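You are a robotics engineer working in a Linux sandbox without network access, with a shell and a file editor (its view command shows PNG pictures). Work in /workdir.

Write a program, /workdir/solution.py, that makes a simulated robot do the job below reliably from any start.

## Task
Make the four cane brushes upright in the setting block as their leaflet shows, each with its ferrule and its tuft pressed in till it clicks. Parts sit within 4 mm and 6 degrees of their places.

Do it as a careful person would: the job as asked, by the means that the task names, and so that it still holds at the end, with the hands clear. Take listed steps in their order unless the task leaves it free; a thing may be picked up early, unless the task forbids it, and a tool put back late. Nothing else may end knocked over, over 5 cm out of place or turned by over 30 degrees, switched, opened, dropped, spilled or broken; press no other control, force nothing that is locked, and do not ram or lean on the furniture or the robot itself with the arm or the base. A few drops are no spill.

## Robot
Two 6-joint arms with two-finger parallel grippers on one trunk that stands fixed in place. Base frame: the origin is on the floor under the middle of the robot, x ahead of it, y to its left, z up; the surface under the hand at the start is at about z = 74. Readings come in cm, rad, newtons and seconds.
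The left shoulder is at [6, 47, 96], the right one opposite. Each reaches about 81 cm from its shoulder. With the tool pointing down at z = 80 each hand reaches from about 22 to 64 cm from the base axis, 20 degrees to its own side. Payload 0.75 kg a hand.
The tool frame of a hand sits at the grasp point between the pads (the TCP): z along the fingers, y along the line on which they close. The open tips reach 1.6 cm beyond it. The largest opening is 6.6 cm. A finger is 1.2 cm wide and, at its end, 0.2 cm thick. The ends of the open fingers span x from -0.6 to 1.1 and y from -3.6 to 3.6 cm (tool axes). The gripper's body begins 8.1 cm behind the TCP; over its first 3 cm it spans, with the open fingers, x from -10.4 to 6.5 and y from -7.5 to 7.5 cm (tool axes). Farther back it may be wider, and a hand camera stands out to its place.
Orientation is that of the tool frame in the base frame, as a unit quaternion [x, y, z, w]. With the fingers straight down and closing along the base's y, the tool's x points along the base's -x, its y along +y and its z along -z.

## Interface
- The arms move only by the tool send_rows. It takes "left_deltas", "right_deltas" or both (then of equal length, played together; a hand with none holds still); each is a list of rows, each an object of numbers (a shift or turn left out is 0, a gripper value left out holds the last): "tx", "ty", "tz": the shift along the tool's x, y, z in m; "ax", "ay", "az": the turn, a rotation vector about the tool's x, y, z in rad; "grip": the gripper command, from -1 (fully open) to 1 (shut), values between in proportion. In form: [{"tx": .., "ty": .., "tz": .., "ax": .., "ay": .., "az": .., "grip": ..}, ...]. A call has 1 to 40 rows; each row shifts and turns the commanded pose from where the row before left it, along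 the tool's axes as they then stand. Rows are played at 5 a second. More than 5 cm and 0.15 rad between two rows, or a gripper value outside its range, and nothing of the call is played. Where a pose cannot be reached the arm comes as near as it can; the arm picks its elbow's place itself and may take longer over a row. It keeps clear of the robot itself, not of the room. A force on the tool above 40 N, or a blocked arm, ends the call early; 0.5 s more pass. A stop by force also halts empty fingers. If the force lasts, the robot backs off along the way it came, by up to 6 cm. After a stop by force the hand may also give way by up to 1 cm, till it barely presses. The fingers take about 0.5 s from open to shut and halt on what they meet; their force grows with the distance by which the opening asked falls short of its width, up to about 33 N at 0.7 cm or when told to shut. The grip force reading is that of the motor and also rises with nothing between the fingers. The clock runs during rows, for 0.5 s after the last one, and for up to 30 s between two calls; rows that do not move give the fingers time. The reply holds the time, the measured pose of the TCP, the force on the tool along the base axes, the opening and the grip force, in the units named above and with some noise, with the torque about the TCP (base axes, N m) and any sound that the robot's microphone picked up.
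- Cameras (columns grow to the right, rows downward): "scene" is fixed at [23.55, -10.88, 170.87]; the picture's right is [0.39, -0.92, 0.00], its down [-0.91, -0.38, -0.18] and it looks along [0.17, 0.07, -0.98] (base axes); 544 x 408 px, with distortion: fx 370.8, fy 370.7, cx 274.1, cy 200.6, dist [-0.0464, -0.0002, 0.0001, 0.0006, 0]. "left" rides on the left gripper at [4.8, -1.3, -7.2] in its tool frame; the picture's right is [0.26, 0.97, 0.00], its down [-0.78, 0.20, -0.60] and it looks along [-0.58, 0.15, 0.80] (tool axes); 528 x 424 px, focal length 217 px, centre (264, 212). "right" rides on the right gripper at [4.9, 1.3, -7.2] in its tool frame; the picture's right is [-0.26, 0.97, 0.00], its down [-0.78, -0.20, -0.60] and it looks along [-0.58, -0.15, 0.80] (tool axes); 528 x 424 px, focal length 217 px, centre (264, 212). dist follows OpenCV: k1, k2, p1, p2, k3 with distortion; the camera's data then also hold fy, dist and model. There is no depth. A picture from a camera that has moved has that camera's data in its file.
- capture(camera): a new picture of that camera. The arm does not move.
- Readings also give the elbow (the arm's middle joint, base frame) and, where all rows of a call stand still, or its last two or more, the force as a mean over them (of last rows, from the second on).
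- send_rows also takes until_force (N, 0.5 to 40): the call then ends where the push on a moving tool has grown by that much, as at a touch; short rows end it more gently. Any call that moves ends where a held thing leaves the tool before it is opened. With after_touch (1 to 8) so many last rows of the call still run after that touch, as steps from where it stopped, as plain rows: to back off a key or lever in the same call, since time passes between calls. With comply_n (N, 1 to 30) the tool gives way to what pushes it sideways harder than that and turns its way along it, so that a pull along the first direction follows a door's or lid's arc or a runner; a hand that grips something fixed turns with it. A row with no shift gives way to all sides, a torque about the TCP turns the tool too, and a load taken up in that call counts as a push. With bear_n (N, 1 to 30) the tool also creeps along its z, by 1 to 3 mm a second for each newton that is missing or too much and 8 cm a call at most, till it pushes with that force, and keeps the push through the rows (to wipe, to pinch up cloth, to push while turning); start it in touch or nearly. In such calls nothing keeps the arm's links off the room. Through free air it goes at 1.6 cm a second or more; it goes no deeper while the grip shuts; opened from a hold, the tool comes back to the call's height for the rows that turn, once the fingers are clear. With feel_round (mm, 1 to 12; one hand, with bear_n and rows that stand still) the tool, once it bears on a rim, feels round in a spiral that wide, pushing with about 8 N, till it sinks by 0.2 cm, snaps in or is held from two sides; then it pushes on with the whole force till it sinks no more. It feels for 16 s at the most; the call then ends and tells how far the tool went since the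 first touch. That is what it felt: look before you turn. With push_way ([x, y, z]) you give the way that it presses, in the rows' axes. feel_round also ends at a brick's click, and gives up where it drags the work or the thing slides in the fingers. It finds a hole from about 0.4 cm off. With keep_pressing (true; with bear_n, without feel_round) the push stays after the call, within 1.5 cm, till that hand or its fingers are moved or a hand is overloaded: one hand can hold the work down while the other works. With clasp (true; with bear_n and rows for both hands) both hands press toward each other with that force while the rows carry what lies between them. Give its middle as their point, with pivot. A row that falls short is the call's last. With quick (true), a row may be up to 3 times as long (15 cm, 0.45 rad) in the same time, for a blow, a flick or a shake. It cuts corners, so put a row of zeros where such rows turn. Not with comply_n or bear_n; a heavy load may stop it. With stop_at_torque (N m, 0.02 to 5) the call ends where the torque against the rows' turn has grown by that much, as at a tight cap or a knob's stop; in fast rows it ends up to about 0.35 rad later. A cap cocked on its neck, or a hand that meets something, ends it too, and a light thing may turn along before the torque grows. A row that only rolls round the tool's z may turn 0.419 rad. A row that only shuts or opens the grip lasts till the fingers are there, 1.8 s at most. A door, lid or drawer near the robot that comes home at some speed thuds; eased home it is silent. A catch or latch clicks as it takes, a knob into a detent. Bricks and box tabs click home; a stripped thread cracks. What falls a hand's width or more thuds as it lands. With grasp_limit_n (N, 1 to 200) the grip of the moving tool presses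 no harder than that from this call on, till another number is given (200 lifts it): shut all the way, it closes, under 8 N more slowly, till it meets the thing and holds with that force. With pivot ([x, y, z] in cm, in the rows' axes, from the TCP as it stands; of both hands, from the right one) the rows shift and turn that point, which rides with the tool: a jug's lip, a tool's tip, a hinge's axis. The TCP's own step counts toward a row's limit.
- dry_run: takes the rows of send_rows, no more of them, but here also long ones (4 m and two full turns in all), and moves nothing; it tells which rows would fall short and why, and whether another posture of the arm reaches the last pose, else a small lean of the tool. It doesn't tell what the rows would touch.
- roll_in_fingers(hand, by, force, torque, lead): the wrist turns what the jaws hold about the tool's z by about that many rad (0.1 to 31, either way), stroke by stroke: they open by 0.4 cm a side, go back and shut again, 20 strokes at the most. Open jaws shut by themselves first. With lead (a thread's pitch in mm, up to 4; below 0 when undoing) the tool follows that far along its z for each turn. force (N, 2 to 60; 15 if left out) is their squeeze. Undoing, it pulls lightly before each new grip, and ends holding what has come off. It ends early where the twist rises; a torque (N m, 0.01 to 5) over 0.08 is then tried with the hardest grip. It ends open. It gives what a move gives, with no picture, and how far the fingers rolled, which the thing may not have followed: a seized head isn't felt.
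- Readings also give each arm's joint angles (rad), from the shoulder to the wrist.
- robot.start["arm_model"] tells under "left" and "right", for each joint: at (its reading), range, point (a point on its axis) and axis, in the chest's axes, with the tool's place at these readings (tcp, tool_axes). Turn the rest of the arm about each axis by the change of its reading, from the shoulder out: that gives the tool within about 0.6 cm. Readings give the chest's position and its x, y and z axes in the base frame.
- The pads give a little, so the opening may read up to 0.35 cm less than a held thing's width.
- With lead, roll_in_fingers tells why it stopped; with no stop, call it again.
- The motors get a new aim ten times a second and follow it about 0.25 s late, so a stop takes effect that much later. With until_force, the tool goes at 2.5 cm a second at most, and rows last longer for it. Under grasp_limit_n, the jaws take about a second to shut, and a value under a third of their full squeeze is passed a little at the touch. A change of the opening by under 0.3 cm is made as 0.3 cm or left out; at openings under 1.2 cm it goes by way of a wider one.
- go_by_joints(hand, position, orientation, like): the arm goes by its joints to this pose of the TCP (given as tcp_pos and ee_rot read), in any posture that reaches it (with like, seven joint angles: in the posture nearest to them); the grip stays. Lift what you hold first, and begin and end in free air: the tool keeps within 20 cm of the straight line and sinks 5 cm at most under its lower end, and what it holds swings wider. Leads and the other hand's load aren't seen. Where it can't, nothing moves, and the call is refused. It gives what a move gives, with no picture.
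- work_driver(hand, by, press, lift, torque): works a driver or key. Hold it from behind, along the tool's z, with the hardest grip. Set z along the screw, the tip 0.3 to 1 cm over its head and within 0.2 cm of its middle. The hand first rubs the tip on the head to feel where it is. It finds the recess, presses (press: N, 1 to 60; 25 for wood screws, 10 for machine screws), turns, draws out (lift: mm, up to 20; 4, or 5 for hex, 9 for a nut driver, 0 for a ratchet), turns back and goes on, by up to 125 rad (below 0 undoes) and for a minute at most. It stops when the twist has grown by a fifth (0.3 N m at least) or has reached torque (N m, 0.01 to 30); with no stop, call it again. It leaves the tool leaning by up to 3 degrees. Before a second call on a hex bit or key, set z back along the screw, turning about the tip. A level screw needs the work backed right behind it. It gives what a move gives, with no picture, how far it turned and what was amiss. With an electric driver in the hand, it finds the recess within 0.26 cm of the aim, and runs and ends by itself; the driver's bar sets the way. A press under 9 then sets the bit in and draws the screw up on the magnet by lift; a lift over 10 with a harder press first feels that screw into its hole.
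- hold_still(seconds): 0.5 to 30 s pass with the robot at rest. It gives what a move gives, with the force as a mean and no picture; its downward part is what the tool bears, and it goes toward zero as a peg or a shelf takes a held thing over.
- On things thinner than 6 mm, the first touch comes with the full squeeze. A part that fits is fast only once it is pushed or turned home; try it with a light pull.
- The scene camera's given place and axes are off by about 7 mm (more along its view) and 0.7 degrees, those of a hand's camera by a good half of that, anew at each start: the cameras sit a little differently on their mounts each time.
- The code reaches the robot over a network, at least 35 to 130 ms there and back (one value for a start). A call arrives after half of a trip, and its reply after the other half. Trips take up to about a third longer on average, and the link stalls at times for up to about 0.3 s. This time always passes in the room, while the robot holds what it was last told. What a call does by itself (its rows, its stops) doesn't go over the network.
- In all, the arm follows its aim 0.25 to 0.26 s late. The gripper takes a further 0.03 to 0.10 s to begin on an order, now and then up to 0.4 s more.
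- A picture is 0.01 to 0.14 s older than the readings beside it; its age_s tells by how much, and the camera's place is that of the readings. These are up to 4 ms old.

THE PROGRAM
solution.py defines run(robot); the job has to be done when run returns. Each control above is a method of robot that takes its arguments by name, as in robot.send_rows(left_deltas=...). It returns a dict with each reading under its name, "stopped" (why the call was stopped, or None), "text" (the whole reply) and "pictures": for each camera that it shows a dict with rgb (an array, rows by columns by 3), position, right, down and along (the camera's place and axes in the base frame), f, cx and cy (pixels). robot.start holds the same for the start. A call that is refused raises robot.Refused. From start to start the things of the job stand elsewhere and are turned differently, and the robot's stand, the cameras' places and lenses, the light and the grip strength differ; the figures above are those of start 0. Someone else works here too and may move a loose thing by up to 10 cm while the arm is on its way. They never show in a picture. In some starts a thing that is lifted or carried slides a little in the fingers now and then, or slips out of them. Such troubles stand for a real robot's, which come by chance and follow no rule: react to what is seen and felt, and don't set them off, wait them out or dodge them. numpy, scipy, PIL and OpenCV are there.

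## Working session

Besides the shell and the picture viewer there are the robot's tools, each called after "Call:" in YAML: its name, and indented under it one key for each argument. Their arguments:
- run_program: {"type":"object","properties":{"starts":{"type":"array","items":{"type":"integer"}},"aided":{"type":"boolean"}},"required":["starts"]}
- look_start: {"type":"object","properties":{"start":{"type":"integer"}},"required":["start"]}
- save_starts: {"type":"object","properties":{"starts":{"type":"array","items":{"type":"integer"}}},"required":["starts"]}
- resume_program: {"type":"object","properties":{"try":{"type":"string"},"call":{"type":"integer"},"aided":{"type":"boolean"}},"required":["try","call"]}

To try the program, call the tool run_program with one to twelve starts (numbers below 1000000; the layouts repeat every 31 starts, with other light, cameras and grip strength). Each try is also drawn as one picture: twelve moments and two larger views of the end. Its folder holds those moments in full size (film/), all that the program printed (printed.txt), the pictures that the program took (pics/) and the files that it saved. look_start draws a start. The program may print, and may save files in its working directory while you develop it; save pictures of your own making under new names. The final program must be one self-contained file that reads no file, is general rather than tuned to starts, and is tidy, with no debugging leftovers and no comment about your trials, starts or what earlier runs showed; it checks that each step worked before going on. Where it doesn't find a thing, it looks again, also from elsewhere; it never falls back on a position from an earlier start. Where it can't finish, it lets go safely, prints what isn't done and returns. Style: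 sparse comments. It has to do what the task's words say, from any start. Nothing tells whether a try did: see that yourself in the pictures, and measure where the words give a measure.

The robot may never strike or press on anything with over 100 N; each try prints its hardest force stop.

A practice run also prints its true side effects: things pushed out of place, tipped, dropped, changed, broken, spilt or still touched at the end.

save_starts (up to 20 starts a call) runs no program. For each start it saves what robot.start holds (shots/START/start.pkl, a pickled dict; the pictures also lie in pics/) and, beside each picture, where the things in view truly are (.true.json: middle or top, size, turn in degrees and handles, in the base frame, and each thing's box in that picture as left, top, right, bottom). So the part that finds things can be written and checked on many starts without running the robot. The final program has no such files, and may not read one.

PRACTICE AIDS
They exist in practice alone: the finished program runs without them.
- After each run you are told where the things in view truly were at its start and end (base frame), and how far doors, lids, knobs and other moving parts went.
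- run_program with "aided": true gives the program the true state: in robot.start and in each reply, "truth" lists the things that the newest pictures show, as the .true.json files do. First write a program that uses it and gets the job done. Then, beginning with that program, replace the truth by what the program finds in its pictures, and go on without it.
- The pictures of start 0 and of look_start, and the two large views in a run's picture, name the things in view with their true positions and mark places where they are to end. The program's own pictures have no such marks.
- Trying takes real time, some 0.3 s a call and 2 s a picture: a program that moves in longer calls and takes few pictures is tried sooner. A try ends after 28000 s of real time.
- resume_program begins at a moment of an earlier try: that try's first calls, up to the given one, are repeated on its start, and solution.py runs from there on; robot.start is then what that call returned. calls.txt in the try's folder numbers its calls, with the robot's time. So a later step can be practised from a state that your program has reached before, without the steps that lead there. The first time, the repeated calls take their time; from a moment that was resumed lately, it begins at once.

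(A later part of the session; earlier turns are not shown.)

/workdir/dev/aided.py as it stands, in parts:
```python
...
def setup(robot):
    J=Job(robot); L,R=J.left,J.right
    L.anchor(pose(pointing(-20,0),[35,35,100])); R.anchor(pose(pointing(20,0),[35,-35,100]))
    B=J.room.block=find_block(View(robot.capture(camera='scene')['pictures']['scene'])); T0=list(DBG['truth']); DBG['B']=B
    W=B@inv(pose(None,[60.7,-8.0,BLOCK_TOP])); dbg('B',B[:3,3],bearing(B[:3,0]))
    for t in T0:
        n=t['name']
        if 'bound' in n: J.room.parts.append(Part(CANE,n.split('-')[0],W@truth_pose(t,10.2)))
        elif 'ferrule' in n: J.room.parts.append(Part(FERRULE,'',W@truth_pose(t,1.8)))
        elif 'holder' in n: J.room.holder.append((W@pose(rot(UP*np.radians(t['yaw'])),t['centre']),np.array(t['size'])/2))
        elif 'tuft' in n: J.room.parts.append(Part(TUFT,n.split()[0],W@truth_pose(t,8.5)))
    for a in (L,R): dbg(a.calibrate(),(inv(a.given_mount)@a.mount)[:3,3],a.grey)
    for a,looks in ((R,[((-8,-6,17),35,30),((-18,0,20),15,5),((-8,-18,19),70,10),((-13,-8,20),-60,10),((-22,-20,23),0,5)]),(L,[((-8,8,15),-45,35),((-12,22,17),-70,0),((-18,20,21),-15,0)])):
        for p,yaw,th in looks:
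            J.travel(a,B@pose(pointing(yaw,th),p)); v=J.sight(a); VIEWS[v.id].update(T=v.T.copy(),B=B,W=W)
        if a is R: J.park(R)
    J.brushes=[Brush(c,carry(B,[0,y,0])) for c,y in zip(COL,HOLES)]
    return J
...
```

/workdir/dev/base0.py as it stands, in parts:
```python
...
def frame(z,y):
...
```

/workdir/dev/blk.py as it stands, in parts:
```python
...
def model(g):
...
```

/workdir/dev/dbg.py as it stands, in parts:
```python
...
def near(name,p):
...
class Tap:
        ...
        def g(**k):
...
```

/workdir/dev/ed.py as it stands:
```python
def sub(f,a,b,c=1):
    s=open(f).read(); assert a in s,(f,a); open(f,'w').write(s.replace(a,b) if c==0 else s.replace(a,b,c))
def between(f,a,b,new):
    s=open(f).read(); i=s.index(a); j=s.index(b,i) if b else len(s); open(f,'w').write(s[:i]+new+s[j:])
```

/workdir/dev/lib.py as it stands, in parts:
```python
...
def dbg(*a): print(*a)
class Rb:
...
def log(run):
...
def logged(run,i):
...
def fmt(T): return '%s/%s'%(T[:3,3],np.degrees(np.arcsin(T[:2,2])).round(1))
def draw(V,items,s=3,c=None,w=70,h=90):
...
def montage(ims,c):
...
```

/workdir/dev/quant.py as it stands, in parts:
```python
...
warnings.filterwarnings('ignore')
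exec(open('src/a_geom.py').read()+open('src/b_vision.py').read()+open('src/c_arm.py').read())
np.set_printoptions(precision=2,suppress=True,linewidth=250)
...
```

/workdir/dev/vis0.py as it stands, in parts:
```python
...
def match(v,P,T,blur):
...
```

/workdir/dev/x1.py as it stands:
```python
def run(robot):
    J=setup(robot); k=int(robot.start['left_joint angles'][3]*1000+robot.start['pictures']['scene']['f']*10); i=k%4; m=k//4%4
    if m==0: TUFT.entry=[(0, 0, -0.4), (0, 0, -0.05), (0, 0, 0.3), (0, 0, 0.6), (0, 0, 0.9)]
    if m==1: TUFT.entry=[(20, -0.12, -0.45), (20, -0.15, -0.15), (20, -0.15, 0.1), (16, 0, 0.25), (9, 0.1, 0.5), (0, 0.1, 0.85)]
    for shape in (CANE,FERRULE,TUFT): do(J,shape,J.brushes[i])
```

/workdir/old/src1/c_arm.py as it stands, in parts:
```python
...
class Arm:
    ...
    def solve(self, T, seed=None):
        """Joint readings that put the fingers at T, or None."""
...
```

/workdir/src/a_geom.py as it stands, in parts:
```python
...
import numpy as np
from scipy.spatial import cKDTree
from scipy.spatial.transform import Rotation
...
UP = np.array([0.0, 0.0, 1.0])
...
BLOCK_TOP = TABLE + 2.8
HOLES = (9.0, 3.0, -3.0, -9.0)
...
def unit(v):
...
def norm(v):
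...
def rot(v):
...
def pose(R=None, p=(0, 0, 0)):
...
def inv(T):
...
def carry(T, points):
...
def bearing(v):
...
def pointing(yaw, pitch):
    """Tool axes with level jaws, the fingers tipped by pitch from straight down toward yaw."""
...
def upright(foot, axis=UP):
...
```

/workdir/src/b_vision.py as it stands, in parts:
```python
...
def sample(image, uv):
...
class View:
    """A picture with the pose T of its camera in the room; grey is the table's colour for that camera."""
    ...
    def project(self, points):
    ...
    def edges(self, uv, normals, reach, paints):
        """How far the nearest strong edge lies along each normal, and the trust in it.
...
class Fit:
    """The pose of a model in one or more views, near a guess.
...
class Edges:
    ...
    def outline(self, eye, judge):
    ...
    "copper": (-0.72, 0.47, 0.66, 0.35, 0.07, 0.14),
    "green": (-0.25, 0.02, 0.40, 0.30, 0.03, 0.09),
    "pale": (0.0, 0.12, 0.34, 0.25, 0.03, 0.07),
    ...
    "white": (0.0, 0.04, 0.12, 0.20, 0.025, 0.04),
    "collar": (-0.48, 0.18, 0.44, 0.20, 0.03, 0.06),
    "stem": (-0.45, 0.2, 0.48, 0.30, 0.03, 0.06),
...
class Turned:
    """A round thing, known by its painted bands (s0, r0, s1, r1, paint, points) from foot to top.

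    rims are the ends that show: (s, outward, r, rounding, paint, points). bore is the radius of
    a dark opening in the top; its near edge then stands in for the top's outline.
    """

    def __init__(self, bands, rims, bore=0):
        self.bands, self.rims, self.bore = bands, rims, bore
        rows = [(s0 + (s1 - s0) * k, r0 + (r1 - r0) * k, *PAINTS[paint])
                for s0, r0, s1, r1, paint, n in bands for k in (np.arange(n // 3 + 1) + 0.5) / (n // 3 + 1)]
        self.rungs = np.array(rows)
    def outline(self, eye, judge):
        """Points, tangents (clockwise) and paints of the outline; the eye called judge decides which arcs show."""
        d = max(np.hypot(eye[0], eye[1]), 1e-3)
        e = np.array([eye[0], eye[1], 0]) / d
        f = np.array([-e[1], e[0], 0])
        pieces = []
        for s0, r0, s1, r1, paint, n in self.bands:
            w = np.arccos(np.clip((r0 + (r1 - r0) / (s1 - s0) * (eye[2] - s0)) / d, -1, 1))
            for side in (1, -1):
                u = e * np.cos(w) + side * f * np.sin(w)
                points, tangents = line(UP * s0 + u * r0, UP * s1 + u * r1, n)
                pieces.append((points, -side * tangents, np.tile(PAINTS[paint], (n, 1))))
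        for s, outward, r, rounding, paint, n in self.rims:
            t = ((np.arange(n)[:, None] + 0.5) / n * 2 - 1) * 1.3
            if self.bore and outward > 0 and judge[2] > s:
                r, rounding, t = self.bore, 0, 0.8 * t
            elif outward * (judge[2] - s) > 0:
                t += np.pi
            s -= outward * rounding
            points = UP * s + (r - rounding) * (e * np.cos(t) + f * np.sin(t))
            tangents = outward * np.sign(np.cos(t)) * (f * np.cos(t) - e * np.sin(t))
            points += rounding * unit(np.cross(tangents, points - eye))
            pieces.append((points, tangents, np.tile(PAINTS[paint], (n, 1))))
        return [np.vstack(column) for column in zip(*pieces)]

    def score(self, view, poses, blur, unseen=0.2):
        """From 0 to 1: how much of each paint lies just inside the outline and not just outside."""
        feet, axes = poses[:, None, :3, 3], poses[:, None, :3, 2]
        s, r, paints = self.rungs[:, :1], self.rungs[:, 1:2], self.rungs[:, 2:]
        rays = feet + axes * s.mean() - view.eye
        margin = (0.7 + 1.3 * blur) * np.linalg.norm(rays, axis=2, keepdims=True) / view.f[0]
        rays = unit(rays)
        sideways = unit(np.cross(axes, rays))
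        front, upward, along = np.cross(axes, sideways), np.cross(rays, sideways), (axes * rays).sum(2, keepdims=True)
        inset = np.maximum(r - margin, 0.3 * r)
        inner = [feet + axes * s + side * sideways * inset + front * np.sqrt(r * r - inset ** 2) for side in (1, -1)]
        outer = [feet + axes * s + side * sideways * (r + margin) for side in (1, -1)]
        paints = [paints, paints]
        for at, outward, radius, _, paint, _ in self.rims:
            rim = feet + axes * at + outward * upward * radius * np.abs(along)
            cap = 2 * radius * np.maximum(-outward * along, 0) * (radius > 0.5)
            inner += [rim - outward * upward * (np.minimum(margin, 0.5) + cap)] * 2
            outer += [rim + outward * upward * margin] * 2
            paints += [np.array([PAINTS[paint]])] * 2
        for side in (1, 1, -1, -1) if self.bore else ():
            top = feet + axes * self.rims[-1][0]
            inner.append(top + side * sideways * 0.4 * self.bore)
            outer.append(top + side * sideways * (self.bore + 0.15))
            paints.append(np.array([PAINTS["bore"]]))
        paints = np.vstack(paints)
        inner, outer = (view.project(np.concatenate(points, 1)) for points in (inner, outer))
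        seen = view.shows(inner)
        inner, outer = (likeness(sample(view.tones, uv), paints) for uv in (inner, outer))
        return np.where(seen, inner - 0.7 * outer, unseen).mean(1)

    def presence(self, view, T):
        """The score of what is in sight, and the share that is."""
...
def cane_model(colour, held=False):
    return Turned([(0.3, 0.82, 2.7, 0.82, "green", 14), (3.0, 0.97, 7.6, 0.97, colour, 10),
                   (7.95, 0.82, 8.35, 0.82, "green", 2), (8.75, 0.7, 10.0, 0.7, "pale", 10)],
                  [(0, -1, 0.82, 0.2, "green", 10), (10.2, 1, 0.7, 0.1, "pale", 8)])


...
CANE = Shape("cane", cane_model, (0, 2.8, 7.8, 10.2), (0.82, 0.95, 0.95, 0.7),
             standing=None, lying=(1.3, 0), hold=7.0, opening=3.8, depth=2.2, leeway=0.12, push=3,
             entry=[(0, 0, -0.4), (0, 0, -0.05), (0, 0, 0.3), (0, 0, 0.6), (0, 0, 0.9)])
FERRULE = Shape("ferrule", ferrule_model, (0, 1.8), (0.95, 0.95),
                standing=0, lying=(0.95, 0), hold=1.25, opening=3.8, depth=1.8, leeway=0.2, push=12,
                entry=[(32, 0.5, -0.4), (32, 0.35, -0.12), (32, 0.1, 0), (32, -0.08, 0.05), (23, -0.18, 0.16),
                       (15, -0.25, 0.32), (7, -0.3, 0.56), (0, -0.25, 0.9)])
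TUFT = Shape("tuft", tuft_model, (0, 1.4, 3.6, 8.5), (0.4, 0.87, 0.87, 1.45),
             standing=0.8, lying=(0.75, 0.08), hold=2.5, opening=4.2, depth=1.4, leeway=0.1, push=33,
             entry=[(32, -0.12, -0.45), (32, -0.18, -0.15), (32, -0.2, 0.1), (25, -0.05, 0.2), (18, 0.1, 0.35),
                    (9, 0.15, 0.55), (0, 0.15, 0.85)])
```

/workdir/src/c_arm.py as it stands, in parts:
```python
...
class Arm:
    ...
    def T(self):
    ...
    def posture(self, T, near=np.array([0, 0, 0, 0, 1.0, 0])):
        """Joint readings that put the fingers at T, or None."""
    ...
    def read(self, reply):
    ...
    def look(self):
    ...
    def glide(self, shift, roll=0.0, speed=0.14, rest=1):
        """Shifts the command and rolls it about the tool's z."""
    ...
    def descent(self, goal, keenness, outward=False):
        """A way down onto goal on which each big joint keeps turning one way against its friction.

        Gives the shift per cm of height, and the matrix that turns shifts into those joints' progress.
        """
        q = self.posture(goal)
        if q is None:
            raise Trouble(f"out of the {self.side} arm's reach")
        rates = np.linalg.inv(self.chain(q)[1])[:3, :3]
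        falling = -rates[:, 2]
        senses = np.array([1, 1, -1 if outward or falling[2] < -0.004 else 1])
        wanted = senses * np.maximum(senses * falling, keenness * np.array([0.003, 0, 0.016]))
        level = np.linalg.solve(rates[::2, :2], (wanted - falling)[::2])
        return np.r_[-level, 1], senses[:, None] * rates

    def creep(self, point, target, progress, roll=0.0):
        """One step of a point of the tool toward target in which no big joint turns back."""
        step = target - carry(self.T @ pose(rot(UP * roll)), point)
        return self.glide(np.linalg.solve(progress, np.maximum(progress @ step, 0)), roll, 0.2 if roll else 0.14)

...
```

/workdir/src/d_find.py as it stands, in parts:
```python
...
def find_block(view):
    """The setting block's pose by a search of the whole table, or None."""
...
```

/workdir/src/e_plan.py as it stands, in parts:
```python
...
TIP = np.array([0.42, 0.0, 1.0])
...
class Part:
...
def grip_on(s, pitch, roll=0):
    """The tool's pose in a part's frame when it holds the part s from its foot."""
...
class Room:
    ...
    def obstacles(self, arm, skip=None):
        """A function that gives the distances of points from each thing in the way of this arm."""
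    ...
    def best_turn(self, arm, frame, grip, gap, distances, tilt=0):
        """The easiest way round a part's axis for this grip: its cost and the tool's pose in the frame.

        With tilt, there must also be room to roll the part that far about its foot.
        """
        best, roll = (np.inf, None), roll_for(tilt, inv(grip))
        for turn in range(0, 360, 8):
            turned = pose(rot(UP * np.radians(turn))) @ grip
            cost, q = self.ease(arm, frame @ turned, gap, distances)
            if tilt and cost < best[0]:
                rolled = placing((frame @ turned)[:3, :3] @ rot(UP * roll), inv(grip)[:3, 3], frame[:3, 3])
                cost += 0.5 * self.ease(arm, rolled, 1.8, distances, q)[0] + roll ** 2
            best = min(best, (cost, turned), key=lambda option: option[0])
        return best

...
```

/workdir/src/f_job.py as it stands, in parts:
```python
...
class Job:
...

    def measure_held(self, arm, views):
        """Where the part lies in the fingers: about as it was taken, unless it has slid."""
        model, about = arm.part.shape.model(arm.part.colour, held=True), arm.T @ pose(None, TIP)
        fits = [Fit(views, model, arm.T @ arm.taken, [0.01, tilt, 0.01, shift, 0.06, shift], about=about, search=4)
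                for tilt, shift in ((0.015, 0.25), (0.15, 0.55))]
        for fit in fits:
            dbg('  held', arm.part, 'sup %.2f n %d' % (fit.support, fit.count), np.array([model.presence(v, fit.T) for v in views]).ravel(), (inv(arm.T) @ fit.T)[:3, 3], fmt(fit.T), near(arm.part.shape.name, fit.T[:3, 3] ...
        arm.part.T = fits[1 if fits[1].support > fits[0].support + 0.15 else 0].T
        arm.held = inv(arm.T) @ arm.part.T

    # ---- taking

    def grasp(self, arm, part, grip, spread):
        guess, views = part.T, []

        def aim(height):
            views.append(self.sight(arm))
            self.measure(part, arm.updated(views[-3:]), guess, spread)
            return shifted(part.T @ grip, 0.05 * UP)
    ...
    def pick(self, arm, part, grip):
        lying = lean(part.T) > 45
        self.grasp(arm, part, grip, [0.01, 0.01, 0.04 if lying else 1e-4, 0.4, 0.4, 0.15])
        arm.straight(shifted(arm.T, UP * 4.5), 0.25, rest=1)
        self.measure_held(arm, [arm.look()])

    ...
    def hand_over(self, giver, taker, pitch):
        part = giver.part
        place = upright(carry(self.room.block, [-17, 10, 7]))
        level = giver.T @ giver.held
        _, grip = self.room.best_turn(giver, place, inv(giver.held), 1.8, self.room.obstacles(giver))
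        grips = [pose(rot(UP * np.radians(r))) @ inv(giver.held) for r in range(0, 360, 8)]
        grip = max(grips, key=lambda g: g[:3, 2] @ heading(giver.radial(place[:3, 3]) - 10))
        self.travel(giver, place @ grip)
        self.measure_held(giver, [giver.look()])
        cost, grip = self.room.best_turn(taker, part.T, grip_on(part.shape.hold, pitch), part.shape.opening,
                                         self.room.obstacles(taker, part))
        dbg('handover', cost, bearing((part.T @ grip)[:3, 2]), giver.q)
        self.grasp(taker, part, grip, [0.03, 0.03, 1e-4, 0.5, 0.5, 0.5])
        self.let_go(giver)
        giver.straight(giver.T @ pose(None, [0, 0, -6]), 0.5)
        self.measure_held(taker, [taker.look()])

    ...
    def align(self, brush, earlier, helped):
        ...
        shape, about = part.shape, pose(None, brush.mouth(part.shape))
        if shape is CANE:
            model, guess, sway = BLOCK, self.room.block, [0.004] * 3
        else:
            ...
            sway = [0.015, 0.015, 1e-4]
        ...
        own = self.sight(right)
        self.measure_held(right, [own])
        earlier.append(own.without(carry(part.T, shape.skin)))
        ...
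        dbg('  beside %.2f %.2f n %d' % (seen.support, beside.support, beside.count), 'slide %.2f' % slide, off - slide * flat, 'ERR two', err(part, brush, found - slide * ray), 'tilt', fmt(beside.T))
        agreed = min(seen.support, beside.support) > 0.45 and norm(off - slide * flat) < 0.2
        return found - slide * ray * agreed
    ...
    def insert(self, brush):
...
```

View /workdir/v/m.png

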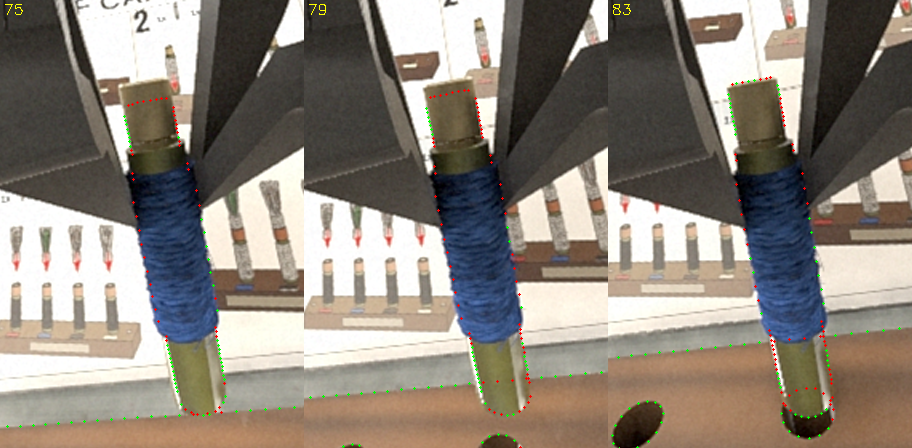

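View /workdir/runs/027_start16/v0003.png

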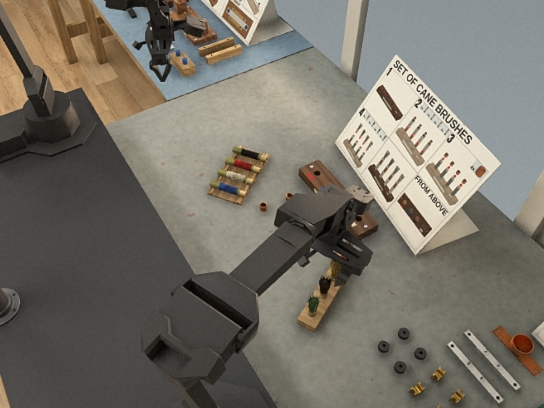

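```bash
cd /workdir; cat > dev/heldset.py <<'E'
exec(open('/workdir/dev/lib.py').read())
import re,os
def heldset(pattern):
    out=[]
    for d in sorted(glob.glob('/workdir/runs/'+pattern)):
        run=os.path.basename(d)
        if not os.path.exists(d+'/dbg.pkl'): continue
        D=log(run); seen=set(); names={}
        for l in open(d+'/dbg.txt'):
            m=re.match(r'\s*\S+ #(\d+)\s+held (\w*) ?(cane|ferrule|tuft)',l)
            if m: names[int(m[1])]=(m[3],m[2])
        for i,(kind,col) in names.items():
            fs=[f for f in D['fits'] if f['id']==i and f['k'][0]=='Turned']
            if not fs or i not in D['views']: continue
            f=fs[0]; V=logged(run,i); V.T=f['VT'].copy(); V.tool=V.T@inv(V.info['mount'])
            if V.info['gap']<1 or V.info['gap']>2.2: continue
            shape=dict(cane=CANE,ferrule=FERRULE,tuft=TUFT)[kind]
            out.append(dict(run=run,id=i,V=V,shape=shape,col=col,taken=inv(V.tool)@f['guess'],side=V.info['side'],old=inv(V.tool)@f['T']))
    return out
E
cat > /tmp/a.py <<'E'
exec(open('/workdir/dev/heldset.py').read())
S=heldset('027_*'); print(len(S))
ims=[]; last=None
for h in S:
    if h['side']!='right': continue
    k=(h['run'],)
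    n=sum(1 for g in S[:S.index(h)] if g['run']==h['run'] and g['side']=='right')
    if n not in (2,): continue
    V=h['V']; T=V.tool@h['taken']; uv=V.project(carry(T,h['shape'].model(h['col'],True).outline(carry(inv(T),V.eye),carry(inv(T),V.eye))[0]))
    ims.append(draw(V,[(uv[::3],np.ones(len(uv)))],s=3,c=carry(T,UP*6),w=42,h=100))
montage(ims,6)
E
python3 /tmp/a.py
```

```text
234
```

View /workdir/v/m.png

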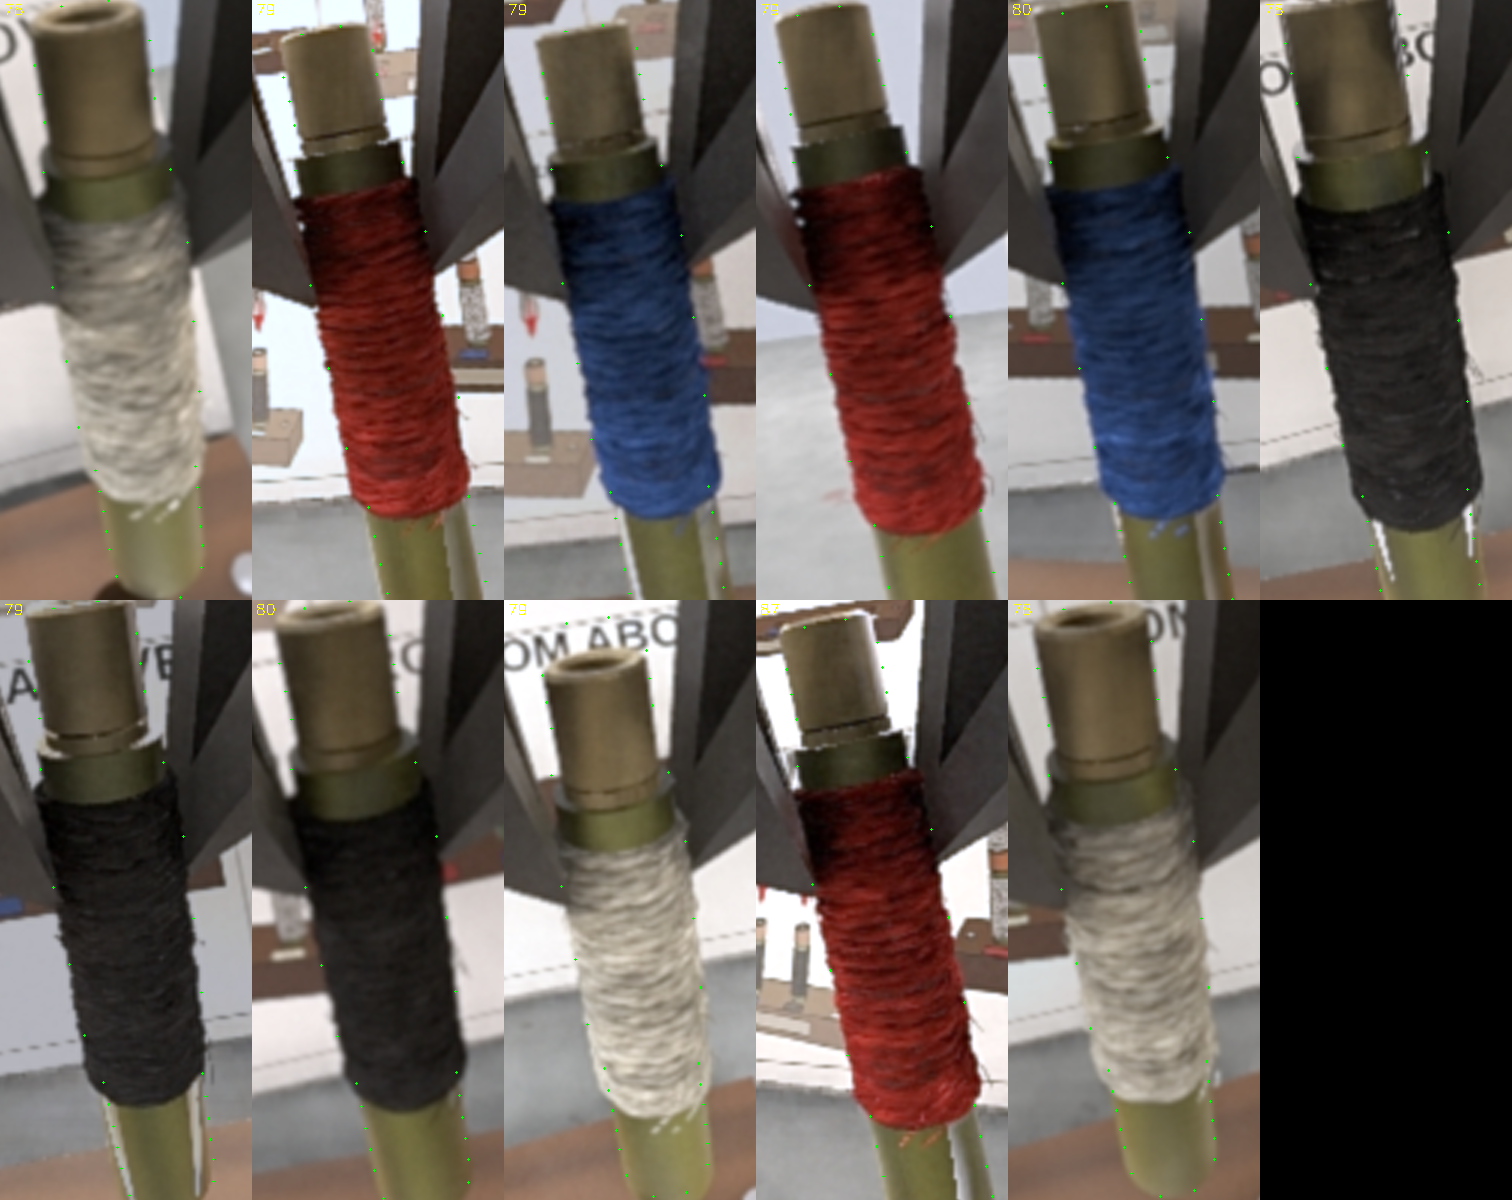

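```bash
cd /workdir; cat > /tmp/a.py <<'E'
exec(open('/workdir/dev/heldset.py').read())
S=[h for h in heldset('027_*') if h['side']=='right']
by={}
for h in S: by.setdefault(h['run'],[]).append(h)
for run,hs in by.items():
    H=hs[0]['old'].copy(); H[:3,3]=np.median([h['old'][:3,3] for h in hs],0)
    prof=[]
    for h in hs:
        V=h['V']; T=V.tool@H; e=unit(carry(inv(T),V.eye)*[1,1,0])
        s=np.array([0.8,2.0,3.5,6.5,8.1,9.4]); r=np.array([.82,.82,.95,.95,.82,.7])
        prof.append([sample(V.tones,V.project(carry(T,UP*s[:,None]+(rot(UP*a)@e)*r[:,None]))) for a in (-1,0,1)])
    P=np.median(prof,0); print(run[4:],hs[0]['col'],' | '.join('%5.2f %5.2f %5.2f'%tuple(x) for x in P.mean(0)))
E
python3 /tmp/a.py
```

```text
start0 white -0.48  0.10  0.37 | -0.51  0.07  0.40 | -0.09  0.06  0.13 | -0.45  0.06  0.14 | -1.34  0.02  0.29 | -0.77  0.10  0.26
start10 red -0.71  0.12  0.51 | -0.66  0.08  0.46 | -1.15  1.03  0.66 | -1.78  0.84  0.54 | -1.49  0.09  0.37 | -0.67  0.13  0.30
start13 blue -0.49  0.06  0.26 | -0.45  0.04  0.25 | -0.87 -0.30 -0.65 | -1.57 -0.27 -0.56 | -1.63  0.01  0.22 | -0.94  0.12  0.30
start19 red -0.59  0.11  0.49 | -0.60  0.07  0.42 | -1.06  1.00  0.60 | -1.75  0.84  0.50 | -1.04  0.04  0.19 | -0.46  0.10  0.23
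start25 blue -0.85  0.12  0.46 | -0.84  0.08  0.44 | -1.03 -0.31 -0.65 | -1.46 -0.23 -0.50 | -1.73  0.04  0.32 | -0.74  0.10  0.27
start3 black -0.58  0.10  0.46 | -0.41  0.05  0.28 | -1.41  0.04  0.04 | -1.58  0.05  0.07 | -1.05  0.03  0.31 | -0.68  0.10  0.24
start30 black -0.45  0.09  0.29 | -0.29  0.03  0.22 | -1.46  0.05  0.05 | -1.62  0.06  0.07 | -1.45  0.03  0.31 | -0.80  0.09  0.23
start4 black -0.65  0.14  0.49 | -0.67  0.11  0.48 | -1.52  0.06  0.07 | -1.79  0.09  0.12 | -1.46  0.05  0.35 | -0.67  0.12  0.29
start6 white -0.37  0.09  0.42 | -0.41  0.07  0.42 |  0.02  0.05  0.13 | -0.24  0.07  0.15 | -1.17  0.05  0.35 | -0.91  0.15  0.36
start8 red -0.73  0.10  0.47 | -0.72  0.06  0.42 | -1.26  1.04  0.66 | -1.88  0.91  0.53 | -1.57  0.04  0.30 | -0.53  0.11  0.25
start9 white -0.44  0.10  0.38 | -0.48  0.09  0.40 | -0.11  0.06  0.14 | -0.51  0.09  0.18 | -1.26  0.05  0.38 | -0.78  0.13  0.32
```

```bash
cd /workdir; cat dev/det.py; python3 - <<'E'
import sys; sys.path.insert(0,'dev')
from ed import *
f='src/b_vision.py'
sub(f,'''            elif outward * (judge[2] - s) > 0:
''','''            elif outward * (judge[2] - s) > 0 and not 0 < s < self.bands[-1][2]:
''')
sub(f,'''            rim = feet + axes * at + outward * upward * radius * np.abs(along)
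            cap = 2 * radius * np.maximum(-outward * along, 0) * (radius > 0.5)
''','''            end = not 0 < at < self.bands[-1][2]
            rim = feet + axes * at + upward * radius * (outward * np.abs(along) if end else along)
            cap = 2 * radius * np.maximum(-outward * along, 0) * (end and radius > 0.5)
''')
sub(f,"    rims are the ends that show:","    rims are its ends and the seams between bands:")
sub(f,'''[(0, -1, 0.82, 0.2, "green", 10), (10.2, 1, 0.7, 0.1, "pale", 8)])''','''[(0, -1, 0.82, 0.2, "green", 10), (2.8, -1, 0.95, 0.1, colour, 10), (7.8, 1, 0.93, 0.05, colour, 10),
                   (10.2, 1, 0.7, 0.1, "pale", 10)])''')
between(f,'    "green": (','    "collar"','''    "green": (-0.4, 0.06, 0.40, 0.40, 0.045, 0.10),
    "pale": (-0.35, 0.12, 0.30, 0.45, 0.035, 0.08),
    "red": (-1.1, 0.97, 0.58, 0.45, 0.16, 0.12),
    "blue": (-0.9, -0.3, -0.64, 0.45, 0.10, 0.15),
    "black": (-1.45, 0.04, 0.04, 0.28, 0.04, 0.06),
    "white": (-0.1, 0.05, 0.13, 0.30, 0.025, 0.04),
''')
E
cat > /tmp/h.py <<'E'
exec(open('/workdir/dev/heldset.py').read())
S=[h for h in heldset(sys.argv[1]) if h['side']=='right' and h['shape'].name==sys.argv[2]] if (sys:=__import__('sys')) else 0
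by={}
for h in S: by.setdefault(h['run'],[]).append(h)
for run,hs in by.items():
    out=[]; res=[]
    for h in hs[:10]:
        V=h['V']; m=h['shape'].model(h['col'],True); row=[]
        for tilt,shift in ((0.015,0.25),(0.15,0.55)):
            f=Fit([V],m,V.tool@h['taken'],[0.01,tilt,0.01,shift,0.06,shift],about=V.tool@pose(None,TIP),search=4)
            H=inv(V.tool)@f.T; row+=[*H[:3,3],f.support]
        out.append(row)
        pts,tan,pa=m.outline(carry(inv(f.T),V.eye),carry(inv(f.T),V.eye)); uv=V.project(carry(f.T,pts)); n=unit(V.project(carry(f.T,pts+1e-3*tan))-uv)[:,::-1]*[1,-1]
        o,t=V.edges(uv,n,3,pa); cuts=np.cumsum([0]+[2*b[5] for b in m.bands]+[r[5] for r in m.rims])
        res.append([[(o[a:b]*t[a:b]).sum()/(t[a:b].sum()+.5),t[a:b].mean()] for a,b in zip(cuts,cuts[1:])])
    out=np.array(out); res=np.mean(res,0)
    print(run[4:],hs[0]['col'],hs[0]['taken'][:3,3],np.median(out,0),'dev',np.abs(out-np.median(out,0)).max(0)[[0,1,2,6]],'\n      res',res[:,0].round(1),res[:,1].round(1))
E
python3 /tmp/h.py '027_*' cane
```

```text
import sys
__name__='x'; exec(open('dev/paint.py').read())
from multiprocessing import Pool
cv2.setNumThreads(1)
def one(run):
    Vs=list(views(run)); B=Vs[0].info['B']; t0=time.time()
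    tr={}
    for V in Vs:
        for s,c,T in things(V): tr[(s.name,c,tuple(T[:2,3].round()))]=(s,c,T)
    def allowed(p):
        x,y,z=carry(inv(B),p).T
        return (x>-35)&(x<15)&(abs(y)<42)&((abs(x)>3.6)|(abs(y)>13.4))
    out=run[5:]; masks=[]
    for s,cs in ((CANE,['red','blue','black','white']),(TUFT,['flax','iris','pine','coconut']),(FERRULE,[''])):
        for m in masks: Vs=[v.without(m) for v in Vs]
        for c in cs:
            f=find_parts(Vs,s,c,allowed,4 if s is FERRULE else 1); ts=[T for a,b,T in tr.values() if a is s and b==c]; o=''
            for sc,T in f[:len(ts)+1]:
                m=UP*s.length/2; P=min(ts,key=lambda P:norm(carry(P,m)-carry(T,m))); e=norm(carry(P,m)-carry(T,m)); ok=e<1.5 and T[:3,2]@P[:3,2]>.97
                o+=' %d%s'%(sc*100,'/%d'%(e*10) if ok else 'X' if e>1.5 else 'R')
            if s is not FERRULE: masks.append(carry(f[0][1],s.skin))
            out+=' |'+(c[:3] or 'fer')+o
    return out+' %.0fs'%(time.time()-t0)
for r in sys.argv[1:]: print(one(r),flush=True)
start0 white [ 3.94 -0.01  7.08] [ 3.91 -0.05  7.17  0.48  3.92 -0.04  7.16  0.48] dev [0.08 0.05 0.27 0.06] 
      res [-0.   0.5  0.1 -0.1 -0.4  0.9 -0.8  0.2] [0.9 0.7 0.2 1.  0.9 1.  0.7 1. ]
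start10 red [ 5.52 -0.1   5.49] [ 5.43 -0.01  5.54  0.57  5.43 -0.01  5.57  0.59] dev [0.02 0.05 0.03 0.19] 
      res [ 0.1  0.   0.4 -0.1 -0.3  0.6  0.6  0.3] [0.8 0.7 0.5 1.  0.9 1.  0.9 0.8]
start13 blue [5.08 0.06 6.14] [ 5.23 -0.03  6.05  0.44  5.24 -0.03  6.01  0.49] dev [0.04 0.12 0.46 0.51] 
      res [-0.6  0.4  0.3 -0.  -0.1  0.7 -0.  -0.1] [0.8 0.8 0.3 1.  0.9 1.  0.5 0.6]
start19 red [ 5.58 -0.06  5.35] [ 5.58 -0.01  5.3   0.56  5.51 -0.01  5.33  0.55] dev [0.08 0.06 0.11 0.18] 
      res [-0.   0.1  0.  -0.4 -0.8  0.7  0.4  0.3] [0.8 0.6 0.5 1.  0.7 1.  0.8 1. ]
start25 blue [5.14 0.03 6.39] [ 5.08 -0.01  6.35  0.51  5.18 -0.    6.27  0.5 ] dev [0.1  0.03 0.2  0.31] 
      res [-0.1  0.3  0.4 -0.3 -0.9  0.7  0.3  0.3] [0.7 0.8 0.2 0.9 0.9 1.  0.7 0.8]
start3 black [ 4.41 -0.01  6.82] [ 4.5  -0.03  6.95  0.48  4.51 -0.02  6.86  0.49] dev [0.01 0.06 0.12 0.09] 
      res [-0.4  0.4 -0.6 -0.1 -0.5  0.4  0.9 -0.2] [0.7 0.8 0.3 1.  1.  1.  0.8 1. ]
start30 black [ 4.14 -0.05  6.87] [4.14 0.04 6.9  0.45 4.14 0.04 6.91 0.45] dev [0.02 0.05 0.16 0.1 ] 
      res [-0.6  0.4  0.3 -0.  -0.4  0.2  0.2  0.2] [0.8 0.7 0.4 1.  1.  1.  0.4 1. ]
start4 black [ 4.41 -0.02  6.9 ] [ 4.42 -0.03  6.89  0.49  4.43 -0.03  6.91  0.5 ] dev [0.04 0.04 0.04 0.09] 
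      res [-0.4  0.1 -0.1 -0.3 -0.7  0.3 -0.   0.1] [0.7 0.7 0.4 1.  0.8 1.  0.7 1. ]
start6 white [3.97 0.05 7.08] [4.22 0.02 7.44 0.54 4.21 0.02 7.44 0.53] dev [0.04 0.05 0.09 0.12] 
      res [-0.   0.4 -0.1 -0.2 -0.3  0.7 -0.5  0. ] [0.9 0.8 0.2 1.  1.  1.  0.7 1. ]
start8 red [5.72 0.01 5.55] [ 5.67 -0.03  5.54  0.52  5.76 -0.01  5.4   0.5 ] dev [0.08 0.05 0.12 0.21] 
      res [-0.2  0.2  0.5 -0.1 -1.1  0.6  0.4  0.4] [0.8 0.7 0.4 1.  0.6 1.  0.7 0.9]
start9 white [ 3.8  -0.02  7.16] [3.82 0.02 7.16 0.5  3.83 0.02 7.16 0.49] dev [0.07 0.06 0.1  0.34] 
      res [ 0.4  0.5 -0.4 -0.2 -0.5  0.4 -0.3  0.1] [0.9 0.7 0.5 1.  0.8 1.  0.5 0.8]
```

```bash
cd /workdir; sed -i 's/\[(0, -1, 0.82, 0.2, "green", 10), (2.8, -1, 0.95, 0.1, colour, 10)/[(0, -1, 0.8, 0.25, "green", 10), (2.76, -1, 0.95, 0.1, colour, 10)/' src/b_vision.py
cat > /tmp/h.py <<'E'
import sys
exec(open('/workdir/dev/heldset.py').read())
S=[h for h in heldset(sys.argv[1]) if h['side']=='right' and h['shape'].name==sys.argv[2]]
by={}
for h in S: by.setdefault(h['run'],[]).append(h)
for run,hs in by.items():
    out=[]; held=hs[0]['taken']; s=''
    for h in hs[:12]:
        V=h['V']; m=h['shape'].model(h['col'],True); A=V.tool@pose(None,TIP)
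        fits=[Fit([V],m,V.tool@held,[0.01,0.02,0.01,0.2,0.05,0.2],about=A,reaches=(3,2,2))]+[Fit([V],m,V.tool@h['taken'],[0.01,tilt,0.01,shift,0.06,shift],about=A,search=4) for tilt,shift in ((0.02,0.25),(0.15,0.55))]
        sc=np.array([f.support for f in fits]); k=int(np.argmax(sc-[0,0.05,0.13])); held=inv(V.tool)@fits[k].T
        out.append([*held[:3,3],sc[k]]); s+=str(k)
    out=np.array(out)
    print(run[4:],hs[0]['col'],hs[0]['taken'][:3,3],np.median(out,0),s,'dev',np.abs(out-np.median(out,0)).max(0)[:3],out[:,2])
E
python3 /tmp/h.py '027_*' cane;  python3 /tmp/h.py '02[356]_*' ferrule
```

```text
start0 white [ 3.94 -0.01  7.08] [ 3.95 -0.04  7.13  0.49] 000000000000 dev [0.26 0.05 0.19] [7.1  7.15 7.16 7.13 7.15 7.1  7.14 7.14 7.13 7.15 6.97 6.95]
start10 red [ 5.52 -0.1   5.49] [ 5.47 -0.01  5.52  0.57] 000000 dev [0.01 0.05 0.04] [5.49 5.53 5.54 5.55 5.51 5.49]
start13 blue [5.08 0.06 6.14] [ 5.3  -0.01  5.95  0.52] 000000000000 dev [0.05 0.04 0.03] [5.98 5.95 5.94 5.95 5.96 5.95 5.96 5.97 5.97 5.94 5.95 5.95]
start19 red [ 5.58 -0.06  5.35] [5.54 0.   5.33 0.63] 000000000000 dev [0.01 0.09 0.03] [5.3  5.31 5.3  5.32 5.32 5.33 5.33 5.33 5.33 5.33 5.33 5.33]
start25 blue [5.14 0.03 6.39] [ 5.13 -0.01  6.31  0.53] 000000000000 dev [0.12 0.03 0.11] [6.33 6.32 6.32 6.31 6.31 6.31 6.31 6.31 6.3  6.21 6.2  6.2 ]
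start3 black [ 4.41 -0.01  6.82] [ 4.55 -0.01  6.87  0.52] 000000000000 dev [0.08 0.08 0.06] [6.81 6.85 6.88 6.82 6.87 6.87 6.9  6.88 6.86 6.87 6.87 6.81]
start30 black [ 4.14 -0.05  6.87] [4.2  0.06 6.79 0.5 ] 0000 dev [0.05 0.06 0.06] [6.84 6.79 6.78 6.75]
start4 black [ 4.41 -0.02  6.9 ] [ 4.43 -0.04  6.95  0.5 ] 000000000000 dev [0.05 0.04 0.12] [6.91 7.   6.88 6.86 6.83 6.86 6.89 7.02 7.02 7.01 7.03 7.  ]
start6 white [3.97 0.05 7.08] [4.24 0.01 7.44 0.56] 1000000 dev [0.03 0.04 0.08] [7.36 7.44 7.44 7.44 7.44 7.43 7.45]
start8 red [5.72 0.01 5.55] [ 5.71 -0.03  5.47  0.54] 00000000000 dev [0.07 0.05 0.11] [5.5  5.43 5.47 5.39 5.45 5.39 5.37 5.58 5.58 5.56 5.57]
start9 white [ 3.8  -0.02  7.16] [3.85 0.03 7.15 0.53] 000000000000 dev [0.07 0.06 0.06] [7.2  7.15 7.15 7.14 7.14 7.15 7.15 7.17 7.15 7.15 7.09 7.15]
start1  [ 1.5  -0.    1.79] [1.52 0.01 1.77 0.68] 0 dev [0. 0. 0.] [1.77]
start1  [1.43 0.01 1.85] [1.35 0.   1.95 0.62] 0 dev [0. 0. 0.] [1.95]
start4  [ 1.24 -0.01  1.8 ] [1.26 0.   1.77 0.71] 0 dev [0. 0. 0.] [1.77]
start1  [ 0.94 -0.    2.04] [ 0.64 -0.03  2.09  0.68] 1 dev [0. 0. 0.] [2.09]
start7  [ 0.94 -0.    2.07] [ 0.8  -0.05  2.27  0.68] 0 dev [0. 0. 0.] [2.27]
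```

```bash
cd /workdir; cat > /tmp/a.py <<'E'
exec(open('/workdir/dev/lib.py').read())
def dbg(*a): pass
for n in range(31):
    s=Rb(n).start; c=s['pictures']['scene']; B=find_block(View(c))
    print(n,np.round(c['position']).astype(int),np.round(s['left_tcp_pos']).astype(int),np.round(s['right_tcp_pos']).astype(int),None if B is None else (B[:2,3].round(1),round(bearing(B[:3,0]),1)))
E
python3 /tmp/a.py | tr -d '[]()' | sed 's/array//' | paste - -
```

```text
0  24 -11 171 38 17 98  33 -14  99 60.5, -8.9, 1.1	1  35  28 169  28   8 106  37 -20 104 61.1, -7. , 0.8
2  26 -12 172  33  12 105  32 -16 105 60.6, -7. , -0.1	3  28  20 169  27  11 106  41 -27 101 59.9, -7.4, 0.5
4  29  18 167  28   9 106  37 -20  98 59.2, -8.7, -0.9	5  32  14 174  31  17 105  38 -18  98 61.1, -8.3, 0.2
6  34  26 169  31  16 103  26 -12 107 59.8, -8.8, -0.5	7  11 -23 208  27  10 106  32 -15 104 61.2, -8.1, -0.8
8  29  -1 176  32  15 106  27 -11 107 60.1, -7.5, -0.2	9  27 -21 168  34   9 104  33 -13  99 61.4, -7.7, -0.5
10  16  -7 210  32  15 102  32 -14 102 60.6, -8.1, -0.4	11  31 -17 176  34  11 102  32 -15 104 59.5, -6.2, 0.2
12  33  25 166 33 13 99  33 -13 102 61.6, -8.1, -0.2	13  29  -6 173  33  13 105  33 -13 101 60.7, -6.9, 0.2
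14  26  20 165  32  16 106  40 -20  98 60.2, -8.1, -0.1	15  28  10 168 34 10 99  36 -21 104 59.6, -7.7, -0.8
16   0 -73 181 39 14 96  36 -22 102 60.7, -6.7, -0.2	17  30  -4 172  34   9 102  31 -16 105 61.2, -7.4, 0.1
18  31   1 172  28   9 108  32 -15 104 61.4, -7.9, -0.1	19  27 -25 174  28   9 106  37 -19 102 None
20  34   3 173  28   7 107  33 -14  99 61.5, -8.2, 0.2	21  21 -37 186  33  13 105  30 -74  97 59.8, -9.3, -0.3
22  17 -38 182 33 11 99  31 -73 100 62.3, -9.4, -0.7	23  24  -5 173  28   8 106  26 -12 108 59.8, -8.1, 0.1
24  17 -39 202  34   9 102  39 -16  98 None	25  24 -18 176 34 11 98  33 -14 105 None
26  32   7 169  33  12 105  37 -18 100 60.7, -8. , 0.3	27  20  -7 172  32  14 101  33 -13 104 61.7, -8.5, 0.2
28   9 -38 181  27  10 108  31 -74 105 60.8, -6.8, 0.3	29  31   5 175  27  10 107  33 -12 104 59.3, -7.7, -0.4
30  19  -5 174  32  15 100  27 -11 106 61.7, -7.8, 0.6	
```

```bash
cd /workdir; python3 - <<'E'
import sys; sys.path.insert(0,'dev')
from ed import *
sub('src/a_geom.py',"from scipy.spatial import cKDTree","from scipy.optimize import nnls\nfrom scipy.spatial import cKDTree")
f='src/c_arm.py'
sub(f,"Gives the shift per cm of height, and the matrix that turns shifts into those joints' progress.","Gives the shift per cm of height, and as columns the shifts that those joints' progress makes.")
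sub(f,"return np.r_[-level, 1], senses[:, None] * rates","return np.r_[-level, 1], np.linalg.inv(senses[:, None] * rates)")
sub(f,"self.glide(np.linalg.solve(progress, np.maximum(progress @ step, 0)), roll,","self.glide(progress @ nnls(progress, step)[0], roll,")
sub('src/e_plan.py',"inv(grip)[:3, 3], frame[:3, 3])","inv(grip)[:3, 3], frame[:3, 3] + 2 * UP)")
f='src/f_job.py'
between(f,"    def measure_held(","    # ---- taking",'''    def measure_held(self, arm, view):
        """Where the part lies in the fingers: about as it was taken, unless it has slid."""
        model, guess = arm.part.shape.model(arm.part.colour, held=True), arm.T @ arm.taken
        about = arm.T @ pose(None, TIP)
        fits = [Fit([view], model, guess, [0.01, tilt, 0.01, shift, 0.05, shift], about=about, search=search)
                for tilt, shift, search in ((0.015, 0.15, None), (0.02, 0.25, 4), (0.15, 0.55, 4))]
        best = int(np.argmax([fit.support - margin for fit, margin in zip(fits, (0, 0.05, 0.15))]))
        arm.part.T = fits[best].T
        arm.held = inv(arm.T) @ arm.part.T
        dbg('  held', arm.part, best, np.array([f.support for f in fits]), np.array(model.presence(view, arm.part.T)), arm.held[:3, 3], fmt(arm.part.T), near(arm.part.shape.name, arm.part.middle))
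        if best:
            arm.taken = arm.held

''')
sub(f,"[arm.look()])","arm.look())"); sub(f,"[giver.look()])","giver.look())"); sub(f,"[taker.look()])","taker.look())"); sub(f,"measure_held(right, [own])","measure_held(right, own)")
sub(f,"min(seen.support, beside.support) > 0.45 and norm(off - slide * flat) < 0.2","min(seen.support, beside.support) > 0.35 and norm(off - slide * flat) < 0.17")
sub('dev/aided.py',"B=J.room.block=find_block(View(robot.capture(camera='scene')['pictures']['scene']));","B=find_block(View(robot.capture(camera='scene')['pictures']['scene']))\n    if B is None: B=find_block(View(robot.start['pictures']['scene']))\n    J.room.block=B;")
E
./build.sh dev/aided.py dev/x1.py; python3 - <<'E'
exec(open('/workdir/dev/lib.py').read())
J=Job(Rb(1)); J.room.block=pose(None,[60.7,-8,BLOCK_TOP]); R=J.right
J.left.q=J.left.posture(pose(pointing(-20,0),[35,35,100]))
for shape in (FERRULE,TUFT):
  for i,y in enumerate(HOLES):
    J.room.parts=[Part(CANE,'red',upright([60.7,-8+h,74.6])) for h in HOLES]+([Part(TUFT,'flax',upright([60.7,-8+h,83.4])) for h in HOLES[:i]] if shape is TUFT else [])
    seat=upright([60.7,-8+y,84.8-shape.depth]); d=J.room.obstacles(R); o=[]
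    for p in range(25,91,10):
        c,g=J.room.best_turn(R,seat,grip_on(shape.hold,p),2.8,d,32); o.append('%d: %.1f/%s'%(p,c,None if g is None else round(bearing(g[:3,2]))))
    print(shape.name,i,o)
E
```

```text
ferrule 0 ['25: inf/None', '35: inf/None', '45: 4.3/40', '55: 3.1/16', '65: 2.5/16', '75: 1.9/16', '85: 2.4/24']
ferrule 1 ['25: inf/None', '35: 3.6/32', '45: 2.1/16', '55: 2.0/8', '65: 2.1/0', '75: 1.4/16', '85: 1.5/16']
ferrule 2 ['25: 4.9/16', '35: 2.4/16', '45: 2.2/0', '55: 2.2/-8', '65: 1.6/0', '75: 1.2/16', '85: 1.4/8']
ferrule 3 ['25: 2.9/0', '35: 2.3/8', '45: 2.2/0', '55: 2.3/-8', '65: 1.5/0', '75: 1.0/16', '85: 1.2/24']
tuft 0 ['25: inf/None', '35: inf/None', '45: 3.5/40', '55: 2.3/16', '65: 1.9/16', '75: 1.3/16', '85: 1.4/24']
tuft 1 ['25: inf/None', '35: 3.2/32', '45: 1.5/16', '55: 1.6/8', '65: 1.7/0', '75: 1.1/16', '85: 1.1/16']
tuft 2 ['25: 5.3/24', '35: 1.9/32', '45: 1.7/8', '55: 1.8/0', '65: 1.4/8', '75: 1.0/16', '85: 1.0/16']
tuft 3 ['25: 3.8/24', '35: 2.0/40', '45: 2.1/0', '55: 2.1/0', '65: 1.3/0', '75: 0.8/16', '85: 0.8/24']
```

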